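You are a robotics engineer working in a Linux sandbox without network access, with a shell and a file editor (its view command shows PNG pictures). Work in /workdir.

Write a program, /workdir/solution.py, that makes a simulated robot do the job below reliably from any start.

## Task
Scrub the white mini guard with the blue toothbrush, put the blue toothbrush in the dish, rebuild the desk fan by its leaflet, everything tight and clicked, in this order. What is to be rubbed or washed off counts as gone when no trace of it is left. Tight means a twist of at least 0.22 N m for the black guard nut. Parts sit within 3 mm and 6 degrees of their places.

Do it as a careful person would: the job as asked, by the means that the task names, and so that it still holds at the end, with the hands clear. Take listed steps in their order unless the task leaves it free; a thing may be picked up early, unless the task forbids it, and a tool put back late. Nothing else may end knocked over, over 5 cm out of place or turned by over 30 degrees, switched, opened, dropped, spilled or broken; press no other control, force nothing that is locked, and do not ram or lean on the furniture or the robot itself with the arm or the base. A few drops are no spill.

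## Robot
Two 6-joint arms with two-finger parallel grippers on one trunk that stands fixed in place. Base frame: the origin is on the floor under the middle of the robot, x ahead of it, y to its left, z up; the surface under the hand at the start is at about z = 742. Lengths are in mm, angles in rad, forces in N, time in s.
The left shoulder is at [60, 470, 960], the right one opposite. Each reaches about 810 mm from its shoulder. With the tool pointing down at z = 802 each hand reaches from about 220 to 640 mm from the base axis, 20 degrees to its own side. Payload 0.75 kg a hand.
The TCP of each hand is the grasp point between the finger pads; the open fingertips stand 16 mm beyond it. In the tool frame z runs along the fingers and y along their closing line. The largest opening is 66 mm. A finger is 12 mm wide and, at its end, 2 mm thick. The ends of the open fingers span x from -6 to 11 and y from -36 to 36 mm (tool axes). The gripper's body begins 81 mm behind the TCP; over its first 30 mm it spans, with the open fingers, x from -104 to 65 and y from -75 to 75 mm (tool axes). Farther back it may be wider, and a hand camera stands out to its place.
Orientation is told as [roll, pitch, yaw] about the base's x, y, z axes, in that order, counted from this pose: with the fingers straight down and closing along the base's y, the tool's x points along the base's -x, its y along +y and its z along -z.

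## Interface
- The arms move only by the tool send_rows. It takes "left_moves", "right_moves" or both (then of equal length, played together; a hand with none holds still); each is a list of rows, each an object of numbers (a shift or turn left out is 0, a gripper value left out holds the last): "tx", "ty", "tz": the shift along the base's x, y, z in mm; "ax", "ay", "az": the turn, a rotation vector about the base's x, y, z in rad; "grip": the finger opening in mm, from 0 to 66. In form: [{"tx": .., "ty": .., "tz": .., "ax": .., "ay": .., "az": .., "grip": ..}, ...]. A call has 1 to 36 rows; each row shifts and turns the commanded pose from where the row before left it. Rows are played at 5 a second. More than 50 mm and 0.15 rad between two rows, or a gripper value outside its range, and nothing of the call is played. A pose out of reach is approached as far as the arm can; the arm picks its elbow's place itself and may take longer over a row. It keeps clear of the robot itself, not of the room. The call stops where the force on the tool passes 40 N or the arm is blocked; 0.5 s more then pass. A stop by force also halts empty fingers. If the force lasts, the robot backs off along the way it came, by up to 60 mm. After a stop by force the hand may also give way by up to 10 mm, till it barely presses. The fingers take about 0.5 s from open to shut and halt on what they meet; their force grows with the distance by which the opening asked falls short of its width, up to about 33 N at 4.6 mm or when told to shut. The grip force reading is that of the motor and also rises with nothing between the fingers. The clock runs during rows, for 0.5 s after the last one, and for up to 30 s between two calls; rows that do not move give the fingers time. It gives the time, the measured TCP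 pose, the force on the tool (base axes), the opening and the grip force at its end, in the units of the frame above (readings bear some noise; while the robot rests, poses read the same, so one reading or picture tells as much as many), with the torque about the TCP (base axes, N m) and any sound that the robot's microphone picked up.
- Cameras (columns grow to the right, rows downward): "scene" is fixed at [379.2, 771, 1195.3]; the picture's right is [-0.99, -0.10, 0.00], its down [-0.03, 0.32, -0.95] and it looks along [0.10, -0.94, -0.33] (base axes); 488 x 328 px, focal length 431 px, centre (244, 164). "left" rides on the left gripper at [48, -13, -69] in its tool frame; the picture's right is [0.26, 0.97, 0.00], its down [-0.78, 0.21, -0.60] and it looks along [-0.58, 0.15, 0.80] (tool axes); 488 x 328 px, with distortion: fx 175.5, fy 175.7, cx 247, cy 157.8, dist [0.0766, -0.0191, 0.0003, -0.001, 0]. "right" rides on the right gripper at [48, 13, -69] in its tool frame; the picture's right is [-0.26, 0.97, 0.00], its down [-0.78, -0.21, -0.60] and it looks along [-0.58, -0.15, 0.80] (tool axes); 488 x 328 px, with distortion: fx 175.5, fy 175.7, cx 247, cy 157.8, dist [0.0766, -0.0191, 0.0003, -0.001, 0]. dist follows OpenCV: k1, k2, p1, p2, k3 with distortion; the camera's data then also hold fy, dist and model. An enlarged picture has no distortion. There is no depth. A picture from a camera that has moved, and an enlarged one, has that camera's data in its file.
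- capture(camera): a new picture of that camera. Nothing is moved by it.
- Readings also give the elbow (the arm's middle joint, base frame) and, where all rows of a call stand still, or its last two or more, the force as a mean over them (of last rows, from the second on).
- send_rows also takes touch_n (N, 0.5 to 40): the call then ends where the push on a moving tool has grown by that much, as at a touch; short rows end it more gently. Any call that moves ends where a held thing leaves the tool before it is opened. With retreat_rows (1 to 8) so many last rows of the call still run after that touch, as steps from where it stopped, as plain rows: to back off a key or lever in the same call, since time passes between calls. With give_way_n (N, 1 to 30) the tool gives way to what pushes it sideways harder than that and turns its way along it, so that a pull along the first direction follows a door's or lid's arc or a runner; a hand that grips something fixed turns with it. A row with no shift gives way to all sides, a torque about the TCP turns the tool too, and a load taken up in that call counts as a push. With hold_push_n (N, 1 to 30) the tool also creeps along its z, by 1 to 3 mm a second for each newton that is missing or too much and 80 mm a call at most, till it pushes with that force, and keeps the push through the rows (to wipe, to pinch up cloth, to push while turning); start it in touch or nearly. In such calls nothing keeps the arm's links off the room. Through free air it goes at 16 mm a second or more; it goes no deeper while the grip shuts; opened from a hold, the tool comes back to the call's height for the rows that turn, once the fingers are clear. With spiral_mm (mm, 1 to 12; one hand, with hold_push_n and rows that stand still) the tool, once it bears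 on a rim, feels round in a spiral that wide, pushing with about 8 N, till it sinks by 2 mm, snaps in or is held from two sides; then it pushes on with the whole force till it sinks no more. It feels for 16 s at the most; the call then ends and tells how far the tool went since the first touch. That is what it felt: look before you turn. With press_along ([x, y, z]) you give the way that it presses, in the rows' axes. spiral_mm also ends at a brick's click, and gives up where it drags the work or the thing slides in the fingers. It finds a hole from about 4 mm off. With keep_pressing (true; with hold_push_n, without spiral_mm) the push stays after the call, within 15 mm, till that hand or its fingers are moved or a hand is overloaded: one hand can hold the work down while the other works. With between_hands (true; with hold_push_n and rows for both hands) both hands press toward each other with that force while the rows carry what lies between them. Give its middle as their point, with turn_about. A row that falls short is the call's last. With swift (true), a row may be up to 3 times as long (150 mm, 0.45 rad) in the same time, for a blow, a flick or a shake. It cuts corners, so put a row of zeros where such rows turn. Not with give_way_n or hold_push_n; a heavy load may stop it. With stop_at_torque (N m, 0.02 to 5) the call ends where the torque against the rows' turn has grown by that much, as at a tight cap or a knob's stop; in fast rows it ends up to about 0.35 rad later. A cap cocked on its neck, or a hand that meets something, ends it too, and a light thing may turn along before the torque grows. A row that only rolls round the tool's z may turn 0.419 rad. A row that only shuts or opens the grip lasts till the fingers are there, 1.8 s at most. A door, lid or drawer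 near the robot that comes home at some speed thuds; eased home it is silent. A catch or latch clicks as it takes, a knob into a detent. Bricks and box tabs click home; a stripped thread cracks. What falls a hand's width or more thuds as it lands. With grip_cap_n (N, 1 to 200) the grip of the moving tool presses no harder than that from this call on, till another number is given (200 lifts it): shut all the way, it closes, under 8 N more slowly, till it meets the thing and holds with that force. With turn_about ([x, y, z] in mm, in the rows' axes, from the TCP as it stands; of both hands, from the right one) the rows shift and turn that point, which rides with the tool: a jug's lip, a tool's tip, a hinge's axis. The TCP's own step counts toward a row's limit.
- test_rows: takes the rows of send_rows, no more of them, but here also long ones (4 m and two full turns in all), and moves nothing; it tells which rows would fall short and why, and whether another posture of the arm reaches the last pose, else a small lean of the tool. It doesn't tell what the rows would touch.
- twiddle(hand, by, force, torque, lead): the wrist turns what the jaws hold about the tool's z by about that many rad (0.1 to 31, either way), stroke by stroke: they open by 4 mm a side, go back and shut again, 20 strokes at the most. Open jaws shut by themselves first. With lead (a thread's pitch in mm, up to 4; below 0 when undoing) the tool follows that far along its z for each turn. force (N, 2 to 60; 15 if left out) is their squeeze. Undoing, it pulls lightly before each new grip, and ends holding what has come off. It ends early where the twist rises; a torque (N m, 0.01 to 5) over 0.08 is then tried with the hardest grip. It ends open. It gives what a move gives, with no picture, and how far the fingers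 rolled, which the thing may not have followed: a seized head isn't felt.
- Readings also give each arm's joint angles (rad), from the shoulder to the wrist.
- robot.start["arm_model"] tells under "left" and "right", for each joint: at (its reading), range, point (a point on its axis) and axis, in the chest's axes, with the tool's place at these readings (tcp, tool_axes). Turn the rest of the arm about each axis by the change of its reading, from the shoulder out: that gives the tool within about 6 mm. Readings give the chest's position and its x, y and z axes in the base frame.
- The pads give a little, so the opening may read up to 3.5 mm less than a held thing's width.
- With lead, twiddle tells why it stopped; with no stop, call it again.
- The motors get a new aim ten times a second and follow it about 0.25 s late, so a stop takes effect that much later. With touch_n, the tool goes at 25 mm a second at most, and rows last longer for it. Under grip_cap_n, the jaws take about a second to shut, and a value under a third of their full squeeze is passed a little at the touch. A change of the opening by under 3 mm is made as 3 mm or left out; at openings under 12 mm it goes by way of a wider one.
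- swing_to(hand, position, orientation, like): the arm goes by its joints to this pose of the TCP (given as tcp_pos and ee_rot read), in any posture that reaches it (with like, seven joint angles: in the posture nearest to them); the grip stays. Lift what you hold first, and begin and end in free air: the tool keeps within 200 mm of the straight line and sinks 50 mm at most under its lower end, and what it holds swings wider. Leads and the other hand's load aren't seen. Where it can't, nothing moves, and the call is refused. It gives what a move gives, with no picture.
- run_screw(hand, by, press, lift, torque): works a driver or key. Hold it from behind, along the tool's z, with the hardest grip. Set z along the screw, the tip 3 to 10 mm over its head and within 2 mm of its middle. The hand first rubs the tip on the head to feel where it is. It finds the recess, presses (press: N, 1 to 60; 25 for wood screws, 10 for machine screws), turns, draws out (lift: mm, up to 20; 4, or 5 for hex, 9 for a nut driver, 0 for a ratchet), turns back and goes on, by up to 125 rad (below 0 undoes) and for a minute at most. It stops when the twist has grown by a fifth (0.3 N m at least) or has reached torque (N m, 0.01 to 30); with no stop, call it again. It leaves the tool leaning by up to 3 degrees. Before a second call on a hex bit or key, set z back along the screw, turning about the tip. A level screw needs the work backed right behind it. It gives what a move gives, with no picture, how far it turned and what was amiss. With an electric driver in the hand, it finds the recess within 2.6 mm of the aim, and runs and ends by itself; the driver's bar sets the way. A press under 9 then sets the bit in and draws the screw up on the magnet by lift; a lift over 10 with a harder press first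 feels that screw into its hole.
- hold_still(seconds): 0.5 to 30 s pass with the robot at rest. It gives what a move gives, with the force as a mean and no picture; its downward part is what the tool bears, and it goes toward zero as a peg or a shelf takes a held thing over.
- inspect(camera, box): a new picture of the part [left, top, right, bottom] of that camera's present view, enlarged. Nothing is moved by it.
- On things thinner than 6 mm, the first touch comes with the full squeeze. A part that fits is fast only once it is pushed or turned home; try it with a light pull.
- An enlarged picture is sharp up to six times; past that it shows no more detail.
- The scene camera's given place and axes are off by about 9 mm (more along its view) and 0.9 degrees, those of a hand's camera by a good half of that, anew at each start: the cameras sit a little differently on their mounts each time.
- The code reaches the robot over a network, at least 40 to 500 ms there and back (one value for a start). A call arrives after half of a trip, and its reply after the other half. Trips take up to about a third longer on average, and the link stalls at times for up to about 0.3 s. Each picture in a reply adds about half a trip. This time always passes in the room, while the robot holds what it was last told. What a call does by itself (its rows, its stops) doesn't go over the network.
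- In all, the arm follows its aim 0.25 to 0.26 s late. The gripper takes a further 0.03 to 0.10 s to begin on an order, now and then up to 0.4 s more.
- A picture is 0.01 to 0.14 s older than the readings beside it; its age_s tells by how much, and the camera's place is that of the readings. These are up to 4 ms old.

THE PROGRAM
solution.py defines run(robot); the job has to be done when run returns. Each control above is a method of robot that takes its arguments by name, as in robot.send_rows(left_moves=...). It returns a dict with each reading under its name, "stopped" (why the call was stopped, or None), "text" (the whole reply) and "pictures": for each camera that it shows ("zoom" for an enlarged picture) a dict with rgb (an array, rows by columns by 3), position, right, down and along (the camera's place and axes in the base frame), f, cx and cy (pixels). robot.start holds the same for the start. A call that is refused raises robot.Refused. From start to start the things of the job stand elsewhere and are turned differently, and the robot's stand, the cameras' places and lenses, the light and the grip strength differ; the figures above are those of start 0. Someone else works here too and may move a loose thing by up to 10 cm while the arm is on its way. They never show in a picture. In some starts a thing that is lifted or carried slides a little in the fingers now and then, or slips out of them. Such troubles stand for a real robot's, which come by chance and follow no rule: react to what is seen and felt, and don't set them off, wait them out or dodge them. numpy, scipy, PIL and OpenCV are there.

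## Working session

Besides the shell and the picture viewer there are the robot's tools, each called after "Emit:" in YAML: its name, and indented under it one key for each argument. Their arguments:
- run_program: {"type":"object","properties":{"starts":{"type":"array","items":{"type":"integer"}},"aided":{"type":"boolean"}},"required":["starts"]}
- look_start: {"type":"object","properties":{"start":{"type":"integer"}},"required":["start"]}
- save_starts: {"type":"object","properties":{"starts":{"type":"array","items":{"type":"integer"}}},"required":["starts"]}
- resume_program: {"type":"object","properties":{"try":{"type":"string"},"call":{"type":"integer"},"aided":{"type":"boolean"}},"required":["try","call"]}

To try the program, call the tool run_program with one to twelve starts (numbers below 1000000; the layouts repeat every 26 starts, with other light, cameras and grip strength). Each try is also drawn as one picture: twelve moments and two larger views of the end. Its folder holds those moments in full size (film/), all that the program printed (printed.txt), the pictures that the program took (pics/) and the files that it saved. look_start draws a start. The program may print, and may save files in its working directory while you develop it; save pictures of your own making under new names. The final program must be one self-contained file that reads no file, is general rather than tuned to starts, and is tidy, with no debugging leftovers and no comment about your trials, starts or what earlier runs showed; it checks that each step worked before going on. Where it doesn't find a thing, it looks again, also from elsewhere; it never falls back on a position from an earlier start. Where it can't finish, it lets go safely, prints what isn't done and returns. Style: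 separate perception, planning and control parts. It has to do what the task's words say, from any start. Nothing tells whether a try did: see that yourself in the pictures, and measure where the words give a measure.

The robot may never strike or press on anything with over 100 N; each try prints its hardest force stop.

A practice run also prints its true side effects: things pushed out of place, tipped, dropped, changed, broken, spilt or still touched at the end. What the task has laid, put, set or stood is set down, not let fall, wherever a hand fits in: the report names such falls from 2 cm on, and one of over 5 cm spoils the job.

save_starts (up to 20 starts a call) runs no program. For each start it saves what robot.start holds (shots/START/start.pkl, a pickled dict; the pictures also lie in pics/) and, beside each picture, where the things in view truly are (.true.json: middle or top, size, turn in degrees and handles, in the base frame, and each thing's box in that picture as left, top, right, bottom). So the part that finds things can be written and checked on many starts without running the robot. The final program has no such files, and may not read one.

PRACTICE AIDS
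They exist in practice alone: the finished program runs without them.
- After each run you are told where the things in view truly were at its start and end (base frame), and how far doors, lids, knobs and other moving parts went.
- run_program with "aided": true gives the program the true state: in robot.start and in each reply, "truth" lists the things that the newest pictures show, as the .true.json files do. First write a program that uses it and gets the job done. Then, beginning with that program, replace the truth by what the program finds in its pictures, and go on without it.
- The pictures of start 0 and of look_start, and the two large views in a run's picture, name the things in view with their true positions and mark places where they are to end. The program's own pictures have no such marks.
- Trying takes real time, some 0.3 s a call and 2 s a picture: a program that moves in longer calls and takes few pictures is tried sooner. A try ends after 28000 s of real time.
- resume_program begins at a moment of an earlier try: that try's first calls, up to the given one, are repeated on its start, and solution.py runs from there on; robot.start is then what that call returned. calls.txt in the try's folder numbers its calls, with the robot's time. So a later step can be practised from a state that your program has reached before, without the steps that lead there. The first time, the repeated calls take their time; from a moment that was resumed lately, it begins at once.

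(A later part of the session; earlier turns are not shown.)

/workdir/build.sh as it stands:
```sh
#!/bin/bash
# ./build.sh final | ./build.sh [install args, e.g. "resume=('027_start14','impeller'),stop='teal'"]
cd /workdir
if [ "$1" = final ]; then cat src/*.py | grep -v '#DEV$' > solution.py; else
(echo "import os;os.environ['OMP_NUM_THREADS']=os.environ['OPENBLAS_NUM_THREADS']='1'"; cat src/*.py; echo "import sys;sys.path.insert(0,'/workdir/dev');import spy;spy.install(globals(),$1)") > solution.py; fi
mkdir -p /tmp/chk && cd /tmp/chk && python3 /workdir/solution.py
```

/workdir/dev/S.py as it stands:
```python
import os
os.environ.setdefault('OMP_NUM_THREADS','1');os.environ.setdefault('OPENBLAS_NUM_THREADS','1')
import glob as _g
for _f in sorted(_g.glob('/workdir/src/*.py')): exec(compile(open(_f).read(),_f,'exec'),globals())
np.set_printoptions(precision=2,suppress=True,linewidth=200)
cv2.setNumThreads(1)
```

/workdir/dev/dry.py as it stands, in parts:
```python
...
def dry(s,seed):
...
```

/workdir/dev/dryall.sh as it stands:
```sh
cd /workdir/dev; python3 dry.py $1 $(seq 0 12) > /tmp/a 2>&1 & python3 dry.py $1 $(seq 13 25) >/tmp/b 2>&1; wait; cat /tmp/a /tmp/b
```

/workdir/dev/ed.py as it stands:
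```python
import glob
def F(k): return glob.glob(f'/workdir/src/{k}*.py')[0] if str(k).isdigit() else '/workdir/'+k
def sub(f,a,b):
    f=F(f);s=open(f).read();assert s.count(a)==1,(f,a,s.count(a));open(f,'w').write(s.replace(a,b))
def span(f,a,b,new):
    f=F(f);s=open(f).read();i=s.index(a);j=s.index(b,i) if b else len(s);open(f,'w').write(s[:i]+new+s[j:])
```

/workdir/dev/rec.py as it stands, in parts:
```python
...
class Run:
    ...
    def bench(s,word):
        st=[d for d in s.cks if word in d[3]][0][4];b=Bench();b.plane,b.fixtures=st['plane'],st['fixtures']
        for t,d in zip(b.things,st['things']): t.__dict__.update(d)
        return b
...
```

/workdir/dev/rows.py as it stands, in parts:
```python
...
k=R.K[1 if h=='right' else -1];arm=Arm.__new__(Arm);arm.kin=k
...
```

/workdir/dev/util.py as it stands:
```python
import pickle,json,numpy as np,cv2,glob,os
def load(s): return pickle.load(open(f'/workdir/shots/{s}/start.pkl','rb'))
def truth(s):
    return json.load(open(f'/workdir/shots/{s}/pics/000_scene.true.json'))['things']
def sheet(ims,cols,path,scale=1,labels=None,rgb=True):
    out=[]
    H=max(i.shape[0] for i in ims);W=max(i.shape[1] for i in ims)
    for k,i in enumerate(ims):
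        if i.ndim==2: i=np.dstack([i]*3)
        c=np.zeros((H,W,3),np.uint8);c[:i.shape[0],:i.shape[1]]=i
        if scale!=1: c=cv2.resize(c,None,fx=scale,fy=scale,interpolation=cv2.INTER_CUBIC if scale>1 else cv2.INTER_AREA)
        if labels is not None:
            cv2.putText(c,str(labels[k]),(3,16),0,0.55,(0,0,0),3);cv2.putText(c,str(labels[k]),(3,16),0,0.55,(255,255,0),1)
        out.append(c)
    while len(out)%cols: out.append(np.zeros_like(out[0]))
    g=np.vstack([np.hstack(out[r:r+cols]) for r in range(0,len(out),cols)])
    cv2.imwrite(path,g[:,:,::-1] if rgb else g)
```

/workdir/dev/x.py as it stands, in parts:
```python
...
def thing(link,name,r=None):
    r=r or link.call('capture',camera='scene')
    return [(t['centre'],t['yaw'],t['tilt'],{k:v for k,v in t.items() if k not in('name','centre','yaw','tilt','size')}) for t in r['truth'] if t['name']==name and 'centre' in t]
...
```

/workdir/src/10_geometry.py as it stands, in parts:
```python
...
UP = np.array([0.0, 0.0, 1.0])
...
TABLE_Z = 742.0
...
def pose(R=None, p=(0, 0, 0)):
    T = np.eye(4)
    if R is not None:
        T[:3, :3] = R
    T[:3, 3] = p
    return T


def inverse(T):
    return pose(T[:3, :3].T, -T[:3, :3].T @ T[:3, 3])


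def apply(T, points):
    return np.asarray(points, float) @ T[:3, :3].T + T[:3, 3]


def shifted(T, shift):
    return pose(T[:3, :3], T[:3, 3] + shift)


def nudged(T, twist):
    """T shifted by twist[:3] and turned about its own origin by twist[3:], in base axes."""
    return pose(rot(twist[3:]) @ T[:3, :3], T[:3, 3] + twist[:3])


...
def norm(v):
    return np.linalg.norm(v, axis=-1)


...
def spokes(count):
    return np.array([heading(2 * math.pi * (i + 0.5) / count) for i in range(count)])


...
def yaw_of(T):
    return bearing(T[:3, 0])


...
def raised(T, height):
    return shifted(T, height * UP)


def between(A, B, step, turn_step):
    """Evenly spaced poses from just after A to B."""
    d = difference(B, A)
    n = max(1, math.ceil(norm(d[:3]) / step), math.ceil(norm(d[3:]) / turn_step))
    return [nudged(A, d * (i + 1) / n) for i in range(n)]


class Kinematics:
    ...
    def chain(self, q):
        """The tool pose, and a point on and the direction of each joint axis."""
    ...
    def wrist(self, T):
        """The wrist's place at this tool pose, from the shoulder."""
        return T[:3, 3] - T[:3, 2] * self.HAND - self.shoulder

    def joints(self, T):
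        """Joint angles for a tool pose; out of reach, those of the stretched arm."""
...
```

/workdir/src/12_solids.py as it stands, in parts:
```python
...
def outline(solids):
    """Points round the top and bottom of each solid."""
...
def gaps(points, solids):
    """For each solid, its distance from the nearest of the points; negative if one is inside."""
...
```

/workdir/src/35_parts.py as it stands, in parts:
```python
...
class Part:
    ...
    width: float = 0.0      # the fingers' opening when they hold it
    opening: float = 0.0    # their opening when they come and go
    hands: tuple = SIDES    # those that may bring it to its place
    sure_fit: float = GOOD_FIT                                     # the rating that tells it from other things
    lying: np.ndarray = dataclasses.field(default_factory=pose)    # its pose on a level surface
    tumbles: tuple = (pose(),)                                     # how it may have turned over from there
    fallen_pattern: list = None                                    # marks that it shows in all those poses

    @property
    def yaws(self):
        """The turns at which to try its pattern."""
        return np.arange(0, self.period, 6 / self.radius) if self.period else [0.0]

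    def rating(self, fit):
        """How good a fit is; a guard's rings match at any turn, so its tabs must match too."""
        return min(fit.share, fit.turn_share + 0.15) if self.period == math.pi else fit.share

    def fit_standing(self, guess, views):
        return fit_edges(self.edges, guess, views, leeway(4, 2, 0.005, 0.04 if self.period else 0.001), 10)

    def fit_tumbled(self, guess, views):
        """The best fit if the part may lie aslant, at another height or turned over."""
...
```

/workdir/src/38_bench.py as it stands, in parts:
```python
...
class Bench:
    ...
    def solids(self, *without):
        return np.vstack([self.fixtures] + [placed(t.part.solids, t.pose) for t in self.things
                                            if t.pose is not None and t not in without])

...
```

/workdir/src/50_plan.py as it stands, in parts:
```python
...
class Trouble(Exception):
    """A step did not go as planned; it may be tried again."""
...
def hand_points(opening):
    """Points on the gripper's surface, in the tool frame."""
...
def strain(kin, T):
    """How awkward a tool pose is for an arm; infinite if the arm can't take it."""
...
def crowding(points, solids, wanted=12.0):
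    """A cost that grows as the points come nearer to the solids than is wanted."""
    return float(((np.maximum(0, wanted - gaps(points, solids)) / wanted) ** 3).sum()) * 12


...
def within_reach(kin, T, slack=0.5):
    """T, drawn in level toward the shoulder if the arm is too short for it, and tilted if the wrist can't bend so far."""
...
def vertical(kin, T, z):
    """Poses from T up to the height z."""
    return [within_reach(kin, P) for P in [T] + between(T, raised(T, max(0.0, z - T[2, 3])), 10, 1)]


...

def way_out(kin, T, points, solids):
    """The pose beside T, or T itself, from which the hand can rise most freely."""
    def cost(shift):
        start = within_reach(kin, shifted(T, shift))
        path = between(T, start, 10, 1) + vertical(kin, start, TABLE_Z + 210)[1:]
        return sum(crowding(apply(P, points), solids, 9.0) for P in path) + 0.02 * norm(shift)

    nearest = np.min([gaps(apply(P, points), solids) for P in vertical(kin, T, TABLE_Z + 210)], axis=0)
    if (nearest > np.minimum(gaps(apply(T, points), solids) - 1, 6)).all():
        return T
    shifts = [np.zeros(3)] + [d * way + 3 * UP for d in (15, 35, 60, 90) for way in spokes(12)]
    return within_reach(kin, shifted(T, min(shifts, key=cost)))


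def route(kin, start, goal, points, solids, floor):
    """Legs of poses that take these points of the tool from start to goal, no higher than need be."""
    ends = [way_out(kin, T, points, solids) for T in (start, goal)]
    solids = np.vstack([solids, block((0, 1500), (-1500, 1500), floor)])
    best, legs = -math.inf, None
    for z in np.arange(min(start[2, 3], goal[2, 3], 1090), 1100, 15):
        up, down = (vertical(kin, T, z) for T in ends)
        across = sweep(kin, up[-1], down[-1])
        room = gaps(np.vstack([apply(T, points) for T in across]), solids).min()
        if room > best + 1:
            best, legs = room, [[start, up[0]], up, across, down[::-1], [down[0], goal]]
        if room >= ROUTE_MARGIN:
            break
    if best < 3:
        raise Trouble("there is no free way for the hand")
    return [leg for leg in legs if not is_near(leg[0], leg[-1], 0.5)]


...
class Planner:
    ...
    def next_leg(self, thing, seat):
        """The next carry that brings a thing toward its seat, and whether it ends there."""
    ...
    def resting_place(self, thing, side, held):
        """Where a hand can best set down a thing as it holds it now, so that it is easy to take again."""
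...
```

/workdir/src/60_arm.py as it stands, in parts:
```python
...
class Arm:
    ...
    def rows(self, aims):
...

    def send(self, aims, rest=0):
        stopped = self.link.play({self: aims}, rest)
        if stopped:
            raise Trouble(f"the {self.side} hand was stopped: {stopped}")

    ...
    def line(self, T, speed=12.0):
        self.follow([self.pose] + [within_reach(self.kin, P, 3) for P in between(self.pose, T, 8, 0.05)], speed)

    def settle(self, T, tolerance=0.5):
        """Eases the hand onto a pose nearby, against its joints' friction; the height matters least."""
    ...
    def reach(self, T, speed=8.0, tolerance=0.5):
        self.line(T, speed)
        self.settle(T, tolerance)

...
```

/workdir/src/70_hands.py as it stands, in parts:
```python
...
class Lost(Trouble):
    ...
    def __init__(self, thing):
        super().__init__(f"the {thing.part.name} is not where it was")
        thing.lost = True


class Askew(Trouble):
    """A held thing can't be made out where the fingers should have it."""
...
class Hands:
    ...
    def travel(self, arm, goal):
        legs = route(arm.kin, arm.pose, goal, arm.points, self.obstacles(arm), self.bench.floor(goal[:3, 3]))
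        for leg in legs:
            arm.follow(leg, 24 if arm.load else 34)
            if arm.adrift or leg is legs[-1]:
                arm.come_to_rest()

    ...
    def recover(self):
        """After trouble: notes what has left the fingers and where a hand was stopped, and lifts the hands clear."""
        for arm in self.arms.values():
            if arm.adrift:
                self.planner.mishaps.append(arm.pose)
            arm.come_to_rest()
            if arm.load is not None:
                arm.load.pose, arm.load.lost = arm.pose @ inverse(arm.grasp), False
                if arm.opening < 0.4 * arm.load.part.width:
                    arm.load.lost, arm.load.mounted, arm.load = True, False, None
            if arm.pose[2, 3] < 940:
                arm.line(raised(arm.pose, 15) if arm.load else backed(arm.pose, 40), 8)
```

View /workdir/runs/057_start113/film.png

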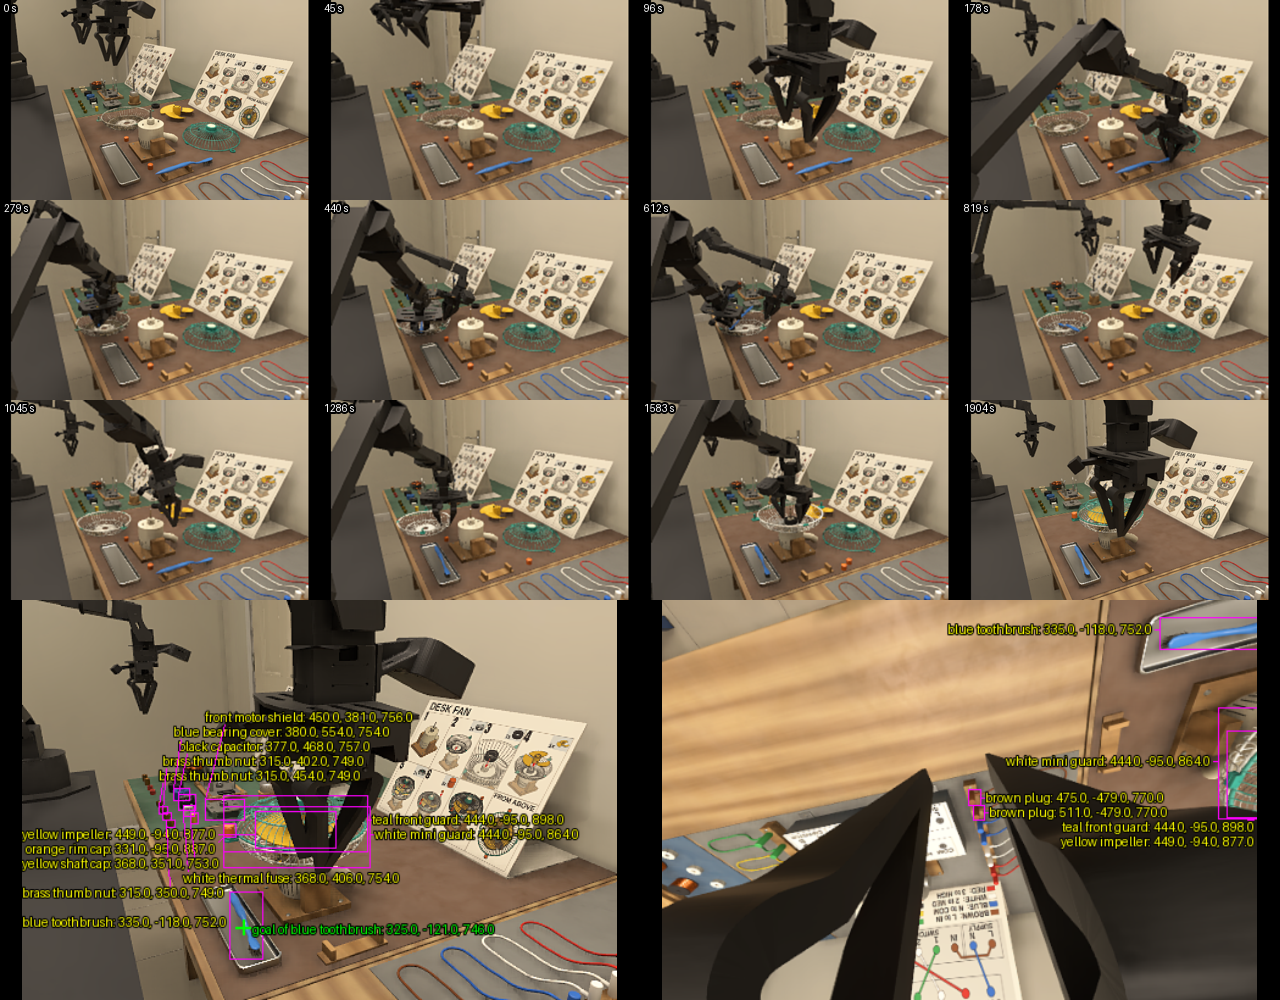

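```bash
cd /workdir/dev; cat tr.sh; bash tr.sh 057_start113 292 520 | cut -c1-150 | grep -v settle | head -50; echo; bash tr.sh 057_start113 934 1003 | cut -c1-150| grep -v settle; echo; bash tr.sh 057_start110 830 914 | cut -c1-150| grep -v settle
```

```text
# tr.sh RUN n1 n2
awk -v a=$2 -v b=$3 '$1>=a && $1<=b' /workdir/runs/$1/trace.txt | awk '{k=$1" "$3" "$4" "$5; if(k==p && $3=="fit"){c++} else {if(c)print "   (+"c" fits)"; c=0; print}; p=k}' | sed 's/  */ /g; s/\[ /[/g' | cut -c1-140
292 589 took 2.1
293 590 turn_in_place
295 595 held white 0.92 at [357.2 141.3 746.7] d 3.6 2.9 -4.6 /-10 -51 -24
300 607 ** swing_to stopped (right hand): the held thing left the tool; the commanded pose is now the measured one None
313 638 rub [1.2 -0.8 -0.4] [3.0, 5.5, 2.7] tilt 0.30 [1.4 -0.5 1.7]
323 670 rub [-0.1 -1.9 -0. ] [3.2, 6.7, 1.1] tilt 0.30 [1.3 -0.5 0.8]
327 679 relax release [449.6 146. 772.8] [-1.0, -0.1, -0.5] 0.02
333 687 fit white look_for_dust 0.93/0.9 at [355.3 138.3 741.1] d 2.4 0.4 -0.1 /3 6 3
334 687 dust 322222225fdcedddebefdd53565443333332232322333333332322232322
336 692 set_down
340 698 held blue 0.28 at [335.6 -239.2 909. ] d -26.6 -16.1 -37.5 /-289 541 -20
347 716 relax release [531.7 -261.9 761.4] [-3.3, -1.1, 1.2] 0.01
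350 720 search
377 785 examined blue toothbrush 0.40 [568.3 -398.8 751.7] yaw -1.65 roll 1.41 tilt 1.41
460 928 examined blue toothbrush 0.99 [353.4 73.9 754.6] yaw 1.74 roll 0.02 tilt 0.14
460 928 pick blue toothbrush right cost 44 lean 0.36 [353.4 73.9 754.6] -> [483.6 -245.7 744.2]
466 941 fit blue pick 1.00/1.0 at [353.1 76.6 754.6] d -0.3 2.7 0.0 /0 -0 -6
469 944 fit blue take 1.00/1.0 at [352.9 75.7 754.6] d -0.2 -0.9 -0.0 /0 0 -1
474 952 took 11.3
475 953 set_down
482 965 held blue 0.92 at [294.2 -272.9 948.8] d 1.4 0.5 2.0 /-3 3 2
489 982 relax release [471. -245.4 784.5] [0.8, -0.1, 0.8] -0.07
492 986 search
519 1052 examined blue toothbrush 0.99 [484.7 -244.4 741.3] yaw 0.02 roll 0.00 tilt 0.01
519 1052 pick blue toothbrush right cost 4 lean 0.03 [484.7 -244.4 741.3] -> [327.2 -120.5 735.7]

934 1797 fit teal measure 0.83/0.7 at [445.9 -94.1 873.5] d 0.4 -0.5 -0.6 /-10 -4 16
934 1797 ===== click the far rim cap on cpu 137
934 1797 pick orange rim cap right cost 5 lean 0.45 [568. -244.5 740.1] -> [559.3 -94.2 877.7]
938 1803 fit orange pick 1.00/1.0 at [565.6 -243.4 739.6] d -2.4 1.1 -0.5 /0 -0 -0
940 1806 fit orange take 1.00/1.0 at [566.1 -243.2 739.3] d 0.5 0.2 -0.2 /-0 -0 -0
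943 1811 took 15.0
944 1812 fit_on
950 1822 held orange 0.96 at [559.7 -93.1 902.5] d 1.0 0.3 -1.0 /10 31 -6
957 1832 descend True 1.4 -0.8 2.7 /9 -8 -4 [2.0, 1.4, 2.7]
958 1832 held orange 0.96 at [560.7 -94.6 880.5] d -0.1 0.2 0.0 /2 -10 -2
963 1839 ** send_rows None snap
963 1839 relax press [559.5 -95. 898.8] [5.5, 3.5, 11.0] -0.01
964 1840 relax release [559.4 -94.9 898.9] [1.5, 0.4, -0.8] 0.03
967 1844 ===== click the near rim cap on cpu 138
967 1844 pick orange rim cap right cost 3 lean 0.15 [536. -260.5 740.1] -> [333.3 -93.8 878.5]
973 1853 fit orange pick 1.00/1.0 at [534.7 -259.8 739.9] d -1.3 0.7 -0.3 /-0 -1 -0
975 1855 fit orange take 1.00/1.0 at [534.8 -259.7 739.6] d 0.1 0.1 -0.2 /0 -0 0
979 1861 took 14.7
980 1862 fit_on
985 1875 held orange 1.00 at [334.8 -93.1 907. ] d 1.2 0.3 0.9 /6 -24 5
991 1884 descend True 0.3 -0.2 0.4 /6 -3 2 [0.8, 0.6, 4.4]
992 1884 held orange 0.93 at [333.4 -93.6 878.5] d -0.2 0.2 -0.5 /4 5 4
997 1890 ** send_rows None snap
997 1890 relax press [328.3 -94.2 901.7] [-1.1, -4.2, 21.4] 0.0
998 1891 relax release [328.2 -94.3 901.8] [-0.6, 0.8, 2.1] 0.0
1001 1896 ===== clear the hands cpu 138
1003 1903 !! The job is done.

830 1380 ===== mount the teal guard cpu 76
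830 1380 pick teal front guard right cost 8 lean 0.70 [646.1 -101.4 742.4] -> [447.8 -96. 875.4]
835 1391 fit teal pick 0.94/0.9 at [645.6 -101.1 742.7] d -0.4 0.4 0.3 /-2 -4 -2
838 1394 fit teal take 0.91/0.9 at [645.7 -101. 742.8] d 0.0 0.1 0.1 /-1 -1 0
840 1397 took 36.0
841 1398 fit_on
843 1403 !! Trying to mount the teal guard: the right hand has fallen short.
843 1403 recover
846 1406 set_down
853 1415 held teal 0.83 at [653.7 -103.4 761.2] d 5.1 5.1 -0.7 /113 -141 -6
873 1440 relax release [637.3 -119.9 795.9] [12.0, 4.6, -2.1] -0.19
876 1444 pick teal front guard right cost 10 lean 0.70 [645.7 -101. 742.8] -> [447.8 -96. 875.4]
882 1449 fit teal pick 0.97/1.0 at [639.3 -114.6 743. ] d -6.3 -13.6 0.2 /0 -1 -61
886 1453 fit teal take 0.91/0.9 at [639.4 -114.6 742.9] d 0.0 -0.0 -0.1 /-1 -1 -0
892 1460 took 36.4
893 1461 fit_on
900 1472 held teal 0.87 at [446. -98.2 898.3] d -1.3 -0.9 -6.0 /14 -7 -28
904 1478 descend True 0.0 0.0 0.8 /3 -3 -2 [-0.4, -1.9, 3.1]
905 1478 held teal 0.78 at [448.3 -96. 876.1] d 0.3 -0.2 -0.2 /-8 -3 5
905 1478 relax release [444. -104. 930.3] [-0.4, -1.9, 3.1] 0.11
914 1493 fit teal measure 0.83/0.6 at [447.7 -96.7 875.3] d -0.6 -0.7 -0.7 /5 3 -2
914 1493 ===== click the far rim cap on cpu 81
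914 1493 pick orange rim cap right cost 5 lean 0.45 [568. -244.7 742.4] -> [560.8 -96.1 880. ]
```

```bash
cd /workdir/dev; cat rows.py; python3 rows.py 057_start110 right 840 876 | cut -c1-170; python3 - <<'E'
from rec import *
R=Run('057_start110');k=R.K[1]
for n in (842,843):
    T=R.rows[n][4]['right'];print(n)
    for r in R.rows[n][2]['right_moves']:
        T=nudged(T,np.array([r.get(x,0) for x in('tx','ty','tz','ax','ay','az')],float));print(T[:3,3].round(),k.joints(T).round(2).tolist(),round(norm(k.wrist(T))))
    print(R.rows[n][3]['right_joint angles'])
E
```

```text
"""RUN side n1 n2: per call tool pose, lead, force"""
from rec import *
R=Run(sys.argv[1]);h=sys.argv[2];a,b=map(int,sys.argv[3:5])
k=R.K[1 if h=='right' else -1];arm=Arm.__new__(Arm);arm.kin=k
for n,d in R.rows.items():
    if a<=n<=b and h+'_moves' in d[2]:
        T=R.tool(n,h);C=R.cmd(n,h);q=k.joints(T);sag,band=arm.sag_and_band(q);r=d[3]
        print(n,len(d[2][h+'_moves']),'%.1f,%.1f,%.1f'%tuple(T[:3,3]),'j3 %.2f j6 %.2f'%(q[2],q[5]),'R%.0f/%.0f'%(norm(k.wrist(T)),norm(k.wrist(k.forward(k.joints(C)-k.joint_error)))),'lead',*((k.joints(C)-sag-q)*1e3).round().astype(int),'F',*np.round(r[h+'_ft_force']).astype(int),'M',r[h+'_moment'][2],'w',r[h+'_gripper_width'],(r['stopped'] or '')[30:60],r.get('heard') or '')
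print('band',(band*1e3).round())
840 3 642.8,-108.5,792.7 j3 0.78 j6 2.13 R581/581 lead 1 15 -2 1 3 -3 F 2 0 2 M 0.15 w 36.0  
841 3 642.6,-108.0,795.2 j3 0.76 j6 2.14 R582/581 lead -1 -20 11 12 -7 -1 F 3 1 -3 M -0.01 w 36.0  
842 3 667.4,-135.1,798.5 j3 0.60 j6 2.14 R594/595 lead 1 21 -16 -1 4 5 F -6 -2 0 M 0.01 w 36.0  
843 9 652.7,-150.7,921.7 j3 0.53 j6 2.33 R597/597 lead 16 -101 9 7 2 0 F 22 8 -6 M -0.24 w 36.0  
846 3 651.0,-154.9,935.2 j3 0.49 j6 2.36 R599/599 lead 2 -20 2 10 -8 -3 F 1 1 -2 M -0.06 w 36.0  
847 2 647.2,-155.4,935.6 j3 0.58 j6 2.36 R595/594 lead 18 -21 12 8 -3 6 F 11 3 -1 M -0.03 w 36.0  
848 3 643.3,-158.1,944.5 j3 0.54 j6 2.36 R597/597 lead 19 -45 -3 12 7 34 F 11 1 -5 M 0.01 w 36.2  
849 3 657.4,-166.6,957.7 j3 0.59 j6 2.27 R594/594 lead -3 7 1 10 -1 1 F 2 1 0 M 0.01 w 36.2  
850 8 658.1,-166.3,818.6 j3 0.85 j6 2.03 R573/572 lead -2 15 9 9 -4 -7 F 0 0 0 M 0.05 w 36.0  
851 4 645.8,-114.8,813.7 j3 0.76 j6 2.15 R582/581 lead 12 9 5 9 -14 12 F -5 -4 0 M 0.18 w 36.0  
854 4 671.3,-143.1,813.3 j3 0.57 j6 2.16 R595/597 lead -2 23 -25 1 8 4 F -6 -2 -1 M -0.06 w 36.0  
855 4 670.6,-144.5,870.6 j3 0.53 j6 2.22 R597/597 lead 1 -24 10 1 -5 1 F 8 3 -1 M 0.0 w 36.0  
856 4 655.8,-199.6,874.0 j3 0.57 j6 2.25 R595/597 lead 1 1 -30 -2 9 9 F -1 1 -2 M -0.01 w 36.0  
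857 4 662.1,-198.6,822.8 j3 0.56 j6 2.22 R596/597 lead 4 26 -19 5 1 1 F -3 -1 0 M 0.07 w 36.0  
858 5 642.1,-120.9,819.6 j3 0.36 j6 2.40 R604/606 lead 17 93 -152 -8 68 38 F -4 -3 1 M 0.05 w 36.0  
860 7 644.9,-124.7,810.1 j3 0.46 j6 2.39 R601/599 lead 25 9 42 6 -12 -30 F 0 -2 5 M -0.13 w 35.8  
861 1 647.3,-124.1,807.0 j3 0.46 j6 2.37 R601/605 lead 29 99 -131 -15 51 28 F 2 -2 4 M 0.09 w 35.8  
862 1 645.5,-123.3,799.6 j3 0.46 j6 2.36 R601/605 lead 25 105 -142 -12 56 40 F 0 -1 1 M -0.05 w 35.8  
863 1 643.3,-120.8,797.6 j3 0.46 j6 2.36 R601/605 lead 20 105 -146 -8 59 45 F -4 -3 3 M -0.11 w 35.8  
864 1 643.1,-120.6,797.7 j3 0.46 j6 2.36 R601/605 lead 20 103 -148 -9 59 45 F -4 -3 3 M -0.13 w 35.8  
865 1 643.0,-118.9,795.7 j3 0.46 j6 2.36 R600/605 lead 17 97 -148 -12 66 46 F 5 -1 6 M -0.02 w 35.8  
866 1 642.1,-116.9,796.3 j3 0.46 j6 2.37 R600/605 lead 13 92 -148 -10 68 36 F -4 -2 0 M -0.02 w 35.8  
867 1 640.2,-113.8,796.6 j3 0.46 j6 2.37 R601/605 lead 9 85 -143 -11 66 34 F -4 -2 0 M -0.03 w 35.8  
868 1 640.7,-113.8,798.3 j3 0.44 j6 2.38 R601/605 lead 8 76 -128 -7 55 31 F -2 -2 -1 M 0.1 w 35.8  
869 1 641.2,-113.7,798.4 j3 0.43 j6 2.37 R602/605 lead 9 73 -127 -8 53 34 F -5 -3 -1 M 0.12 w 35.8  
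870 1 641.2,-113.7,798.4 j3 0.43 j6 2.37 R602/605 lead 9 76 -136 -9 57 36 F -5 -3 0 M 0.11 w 35.8  
871 1 642.4,-113.3,798.5 j3 0.43 j6 2.37 R602/605 lead 9 71 -131 -8 62 41 F -2 -2 -1 M 0.14 w 35.8  
872 1 642.5,-113.2,798.5 j3 0.43 j6 2.37 R602/605 lead 9 67 -127 -8 63 40 F -2 -1 0 M 0.14 w 35.8  
873 7 637.3,-119.9,795.9 j3 0.58 j6 2.33 R595/599 lead 11 26 -75 -3 60 23 F 12 5 -2 M -0.19 w 35.8  
874 1 637.2,-121.4,795.8 j3 0.64 j6 2.32 R591/595 lead 1 27 -58 -8 43 9 F 5 2 1 M -0.07 w 35.8  
875 2 635.5,-121.9,792.8 j3 0.64 j6 2.31 R591/595 lead 1 27 -67 -11 44 24 F 6 2 -1 M 0.03 w 57.8  
876 5 625.8,-143.7,822.9 j3 0.87 j6 2.25 R571/576 lead 0 3 -45 -8 39 14 F 7 3 -1 M 0.03 w 57.8  
band [ 2. 20.  8.  3.  4.  2.]
842
[ 651. -111.  806.] [0.44, 1.12, 0.71, 0.55, 0.81, 2.09] 586
[ 662. -121.  807.] [0.41, 1.16, 0.63, 0.54, 0.86, 2.09] 591
[ 669. -129.  808.] [0.4, 1.18, 0.58, 0.54, 0.89, 2.09] 595
[0.394, 1.187, 0.0, 0.604, 0.538, 0.883, 2.086]
843
[ 671. -126.  840.] [0.4, 1.13, 0.58, 0.53, 0.9, 2.11] 594
[ 670. -126.  858.] [0.4, 1.1, 0.58, 0.52, 0.93, 2.13] 595
[ 670. -127.  880.] [0.4, 1.08, 0.55, 0.5, 0.97, 2.16] 596
[ 667. -128.  905.] [0.4, 1.04, 0.54, 0.48, 1.01, 2.19] 597
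[ 663. -130.  930.] [0.4, 1.0, 0.54, 0.47, 1.05, 2.21] 597
[ 658. -132.  954.] [0.4, 0.96, 0.54, 0.46, 1.09, 2.23] 597
[ 653. -134.  975.] [0.4, 0.92, 0.54, 0.45, 1.12, 2.25] 597
[ 648. -137.  992.] [0.4, 0.89, 0.54, 0.44, 1.15, 2.27] 597
[ 645. -138. 1003.] [0.4, 0.87, 0.54, 0.44, 1.17, 2.28] 597
[0.384, 0.998, 0.0, 0.543, 0.436, 1.162, 2.276]
```

```bash
cd /workdir/dev; cat dry.py; python3 - <<'E'
from rec import *
R=Run('057_start110');b=R.bench('teal');K={'left':R.K[-1],'right':R.K[1]};P=Planner(b,K);t=b.teal
leg,_=P.next_leg(t,b.white.pose@pose(p=[0,0,38]));g=leg.grasp.tool;k=K[leg.side]
pts=np.vstack([hand_points(36),apply(inverse(g),outline(t.part.solids))]);S_=b.solids(t)
for l in route(k,raised(leg.start@g,3),raised(leg.end@g,29),pts,S_,742)[:2]:
    print([(*T[:3,3].round().astype(int).tolist(),round(gaps(apply(T,pts),S_).min())) for T in l])
print(b.white.pose[:3,3],yaw_of(b.white.pose),len(pts))
E
```

```text
"""offline dry run with an ideal mock robot: python3 dry.py [seed=N] layouts..."""
import S as M,sys,time
from plantest import *
class Mock:
    class Refused(Exception): pass
    def __init__(s):
        s.T={h:pose(tool_rotation(0),[300,450*g,1010]) for h,g in zip(SIDES,BOTH)};s.w=dict(left=66,right=66);s.t=0;s.n=0;s.hit={};s.start=dict(s.read(),pictures=load(0)['pictures'])
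    def read(s,**k):
        s.t+=.8;s.n+=1;r=dict(stopped=None,time=s.t)
        for h,T in s.T.items(): r.update({h+'_tcp_pos':T[:3,3],h+'_ee_rot':Rotation.from_matrix(T[:3,:3]@TOOL_DOWN).as_euler('xyz'),h+'_gripper_width':s.w[h],h+'_ft_force':np.zeros(3),h+'_moment':[0,0,.4],h+'_joint angles':[0]*7})
        return dict(r,**k)
    def hold_still(s,seconds): return s.read()
    def swing_to(s,**k): return s.read()
    def send_rows(s,stop_at_torque=None,**k):
        names=[];f=sys._getframe()
        while f: names.append(f.f_code.co_name);th=f.f_locals.get('thing') if f.f_code.co_name=='take' else locals().get('th');f=f.f_back
        for h in SIDES:
            a=s.job.hands.arms[h];b=s.job.bench;rows=k.get(h+'_moves',[]);s.t+=.2*len(rows)
            things=[('fix',b.fixtures)]+[(t.part.name.split()[0],placed(t.part.solids,t.pose)) for t in b.things if t is not a.load and not(t is b.brush and s.job.hands.holder(t))]
            for r in rows:
                s.T[h]=T=nudged(s.T[h],np.array([r.get(x,0) for x in('tx','ty','tz','ax','ay','az')],float))
                if 'grip' in r: s.w[h]=r['grip'] or (th.part.width if th else NUT.width if 'grip_nut' in names else 0)
                q=a.kin.joints(T)
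                if norm(a.kin.wrist(T))>605.5 or (q<a.kin.LOW-[.05,.05,.03,.1,.12,.02]).any() or (q>a.kin.HIGH+[0,.005,0,.1,.06,.02]).any(): s.hit[h[0]+':limit:'+s.step+':'+'<'.join(names[5:8])]=tuple(q.round(1).tolist())
                if 'travel' in names:
                    j=a.kin.chain(q)[1]
                    for n,so in things:
                        for tag,g in (('',gaps(apply(T,a.points),so).min()+(9 if n=='fix' and a.load is b.brush else 0)),('arm',gaps(np.linspace(j[2],j[3],12),so).min()-35)):
                            if g<3: key=f'{h[0]}{tag}:{n}:{s.step}';s.hit[key]=min(s.hit.get(key,9),round(g))
        return s.read(stopped='torque' if stop_at_torque else None,heard='snap' if 'press' in names and not any(a.load for a in s.job.hands.arms.values()) else None)
M.Arm.sag_and_band=lambda s,q:(np.zeros(6),np.full(6,1e-6));M.Arm.picture=M.Arm.enlarged=lambda s,*a:None
M.say=lambda *a:0;M.fit_edges=lambda E,T,*a:Fit(raised(T,2.4*(sys._getframe(3).f_code.co_name=='confirm' and E is not NUT.edges)),1.,1.)
rub0=M.Job.rub;per0=M.Job.persist;pick0=M.Hands.pick
def dry(s,seed):
    r=Mock();job=r.job=M.Job(r);b=layout(s);N=9;dust=np.ones(N);log=[];patch=lambda a:((np.asarray(a)+math.pi/2)%(2*math.pi)/(2*math.pi/N)).astype(int)
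    if seed:
        rng=np.random.default_rng(seed*100+s);t=b.things[rng.integers(1,9)]
        for _ in range(300):
            T=b.standing(t.pose[:3,3]+rng.uniform(40,100)*heading(rng.uniform(0,7)),yaw_of(t.pose)+rng.uniform(-.5,.5))
            if gaps(apply(T,outline(t.part.solids)),b.solids(t)).min()>5: t.pose=T;log.append('[%s %s]'%(t.part.name.split()[0],T[:2,3].round()));break
    def bearings():
        for t,u in zip(job.bench.things,b.things): t.pose=u.pose
        job.bench.plane,job.bench.fixtures,job.bench.brush_rest=b.plane,b.fixtures,b.brush_rest
        for h,a in job.hands.arms.items(): a.command=r.T[h]
    job.hands.get_bearings=bearings;M.dustiness=lambda *a:dust[patch((np.arange(60)+.5)*math.pi/30)]
    def rub(j,ends,*a): dust[patch(bearing(apply(inverse(j.bench.white.pose)@(ends[0]+ends[1])/2,BRISTLE_TIP)))]=0;rub0(j,ends,*a)
    def per(j,name,step): r.step=name.split()[0]+name.split()[2][:3];return per0(j,name,step)
    def pick(h,t,l): log.append('%s%s%s'%(t.part.name.replace('black','nut')[:2],l.side[0].upper(),'%.0f'%l.cost if l.cost>0 else ''));return pick0(h,t,l)
    M.Job.rub,M.Job.persist,M.Hands.pick=rub,per,pick;M.Job.TRIES=1;M.print=lambda x:x.startswith('Try') and log.append(x);t0=time.time();job.run()
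    print(s,' '.join(log).replace('whL ','w'),r.hit or '','%.0fs/%.0f'%(r.t,time.time()-t0),flush=True)
    return job
seed=0
for a in sys.argv[1:]*(__name__=='__main__'):
    if '=' in a: seed=int(a[5:])
    else: dry(int(a),seed)
[(642, -109, 794, -1), (667, -134, 797, 3)]
[(667, -134, 797, 3), (667, -134, 807, 3), (667, -134, 817, 3), (667, -134, 826, 9), (667, -134, 836, 18), (667, -134, 846, 18), (667, -134, 856, 18), (667, -134, 866, 22), (666, -135, 876, 20), (665, -135, 885, 13), (664, -135, 895, 5), (662, -136, 905, 1), (661, -137, 915, 0), (659, -137, 925, 1), (657, -138, 935, 7), (655, -139, 944, 7), (653, -140, 954, 15), (650, -141, 964, 25), (648, -142, 974, 35)]
[447.8 -96.1 837.4] -0.0006959412942667958 366
```

```bash
cd /workdir/dev; cat > /tmp/e.py <<'E'
from ed import *
span(50,'def way_out(','def route(','''def way_out(kin, T, points, solids):
    """The pose beside T, or T itself, from which the hand can rise most freely."""
    def cost(shift):
        start = within_reach(kin, shifted(T, shift))
        path = between(T, start, 8, 1) + vertical(kin, start, TABLE_Z + 230)[1:]
        return 0.02 * norm(shift) + sum(crowding(apply(P, points), solids, min(18.0, 6 + norm((P - T)[:3, 3]) / 8)) for P in path)

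    room = np.array([gaps(apply(P, points), solids) for P in vertical(kin, T, TABLE_Z + 230)])
    if (room > np.minimum(room[0] - 1, 10)).all():
        return T
    solids = solids[room.min(0) < 140]
    shifts = [np.zeros(3)] + [d * way + rise * UP for way in spokes(12)
                              for d, rise in ((15, 3), (35, 3), (60, 3), (30, 30), (60, 45), (90, 30), (90, 60), (125, 60))]
    return within_reach(kin, shifted(T, min(shifts, key=cost)))


''')
sub(60,'''    def send(self, aims, rest=0):
''','''    def send(self, aims, rest=0):
        if self.has_lost_load:
            raise Trouble(f"the {self.load.part.name} has slipped out of the fingers")
''')
sub(60,'''    @property
    def points(self):''','''    @property
    def has_lost_load(self):
        return self.load is not None and self.opening < 0.4 * self.load.part.width

    @property
    def points(self):''')
sub(70,'if arm.opening < 0.4 * arm.load.part.width:','if arm.has_lost_load:')
sub(60,'''        self.line(T, speed)
        self.settle(T, tolerance)''','''        self.line(T, speed)
        self.settle(within_reach(self.kin, T, 4.5), tolerance)''')
sub(70,'''            thing.lost = True
        self.travel(self.use''','''            thing.lost = True
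        if strain(arm.kin, place @ arm.grasp) == math.inf:
            place = self.planner.resting_place(thing, arm.side, arm.grasp)
        self.travel(self.use''')
sub('dev/dry.py',"s.T[h]=T=nudged(","T0=s.T[h];s.T[h]=T=nudged(")
sub('dev/dry.py',"j=a.kin.chain(q)[1]\n","j=a.kin.chain(q)[1];PP=np.vstack([apply(X,a.points) for X in between(T0,T,7,1)])\n")
sub('dev/dry.py',"gaps(apply(T,a.points),so).min()+(9","gaps(PP,so).min()-(7 if a.load is b.teal and n=='white' else 0)+(9")
E
python3 - < /tmp/e.py; cd ..; ./build.sh "troubles=7"; timeout 575 bash dev/dryall.sh 2>&1 | sed -E 's/ [a-z]+[LR][0-9]*//g' | cut -c1-220
```

```text
0  970s/14
1  1033s/19
2  993s/22
3 {'r:white:mounttea': 2} 1065s/21
4  1044s/22
5 {'l:fix:scrubwhi': 2} 973s/14
6 {'r:motor:mounttea': -1, 'r:white:mounttea': 1} 973s/13
7  1038s/20
8 {'r:motor:clearsma': 1} 993s/15
9  992s/21
10  1013s/15
11  1029s/17
12  1012s/20
13  957s/14
14  966s/14
15  971s/15
16  910s/14
17 {'r:white:mounttea': 2} 1129s/22
18  978s/15
19  997s/20
20 {'r:motor:clearsma': 3} 928s/15
21  1021s/22
22  994s/16
23  995s/20
24  1029s/21
25  990s/13
```

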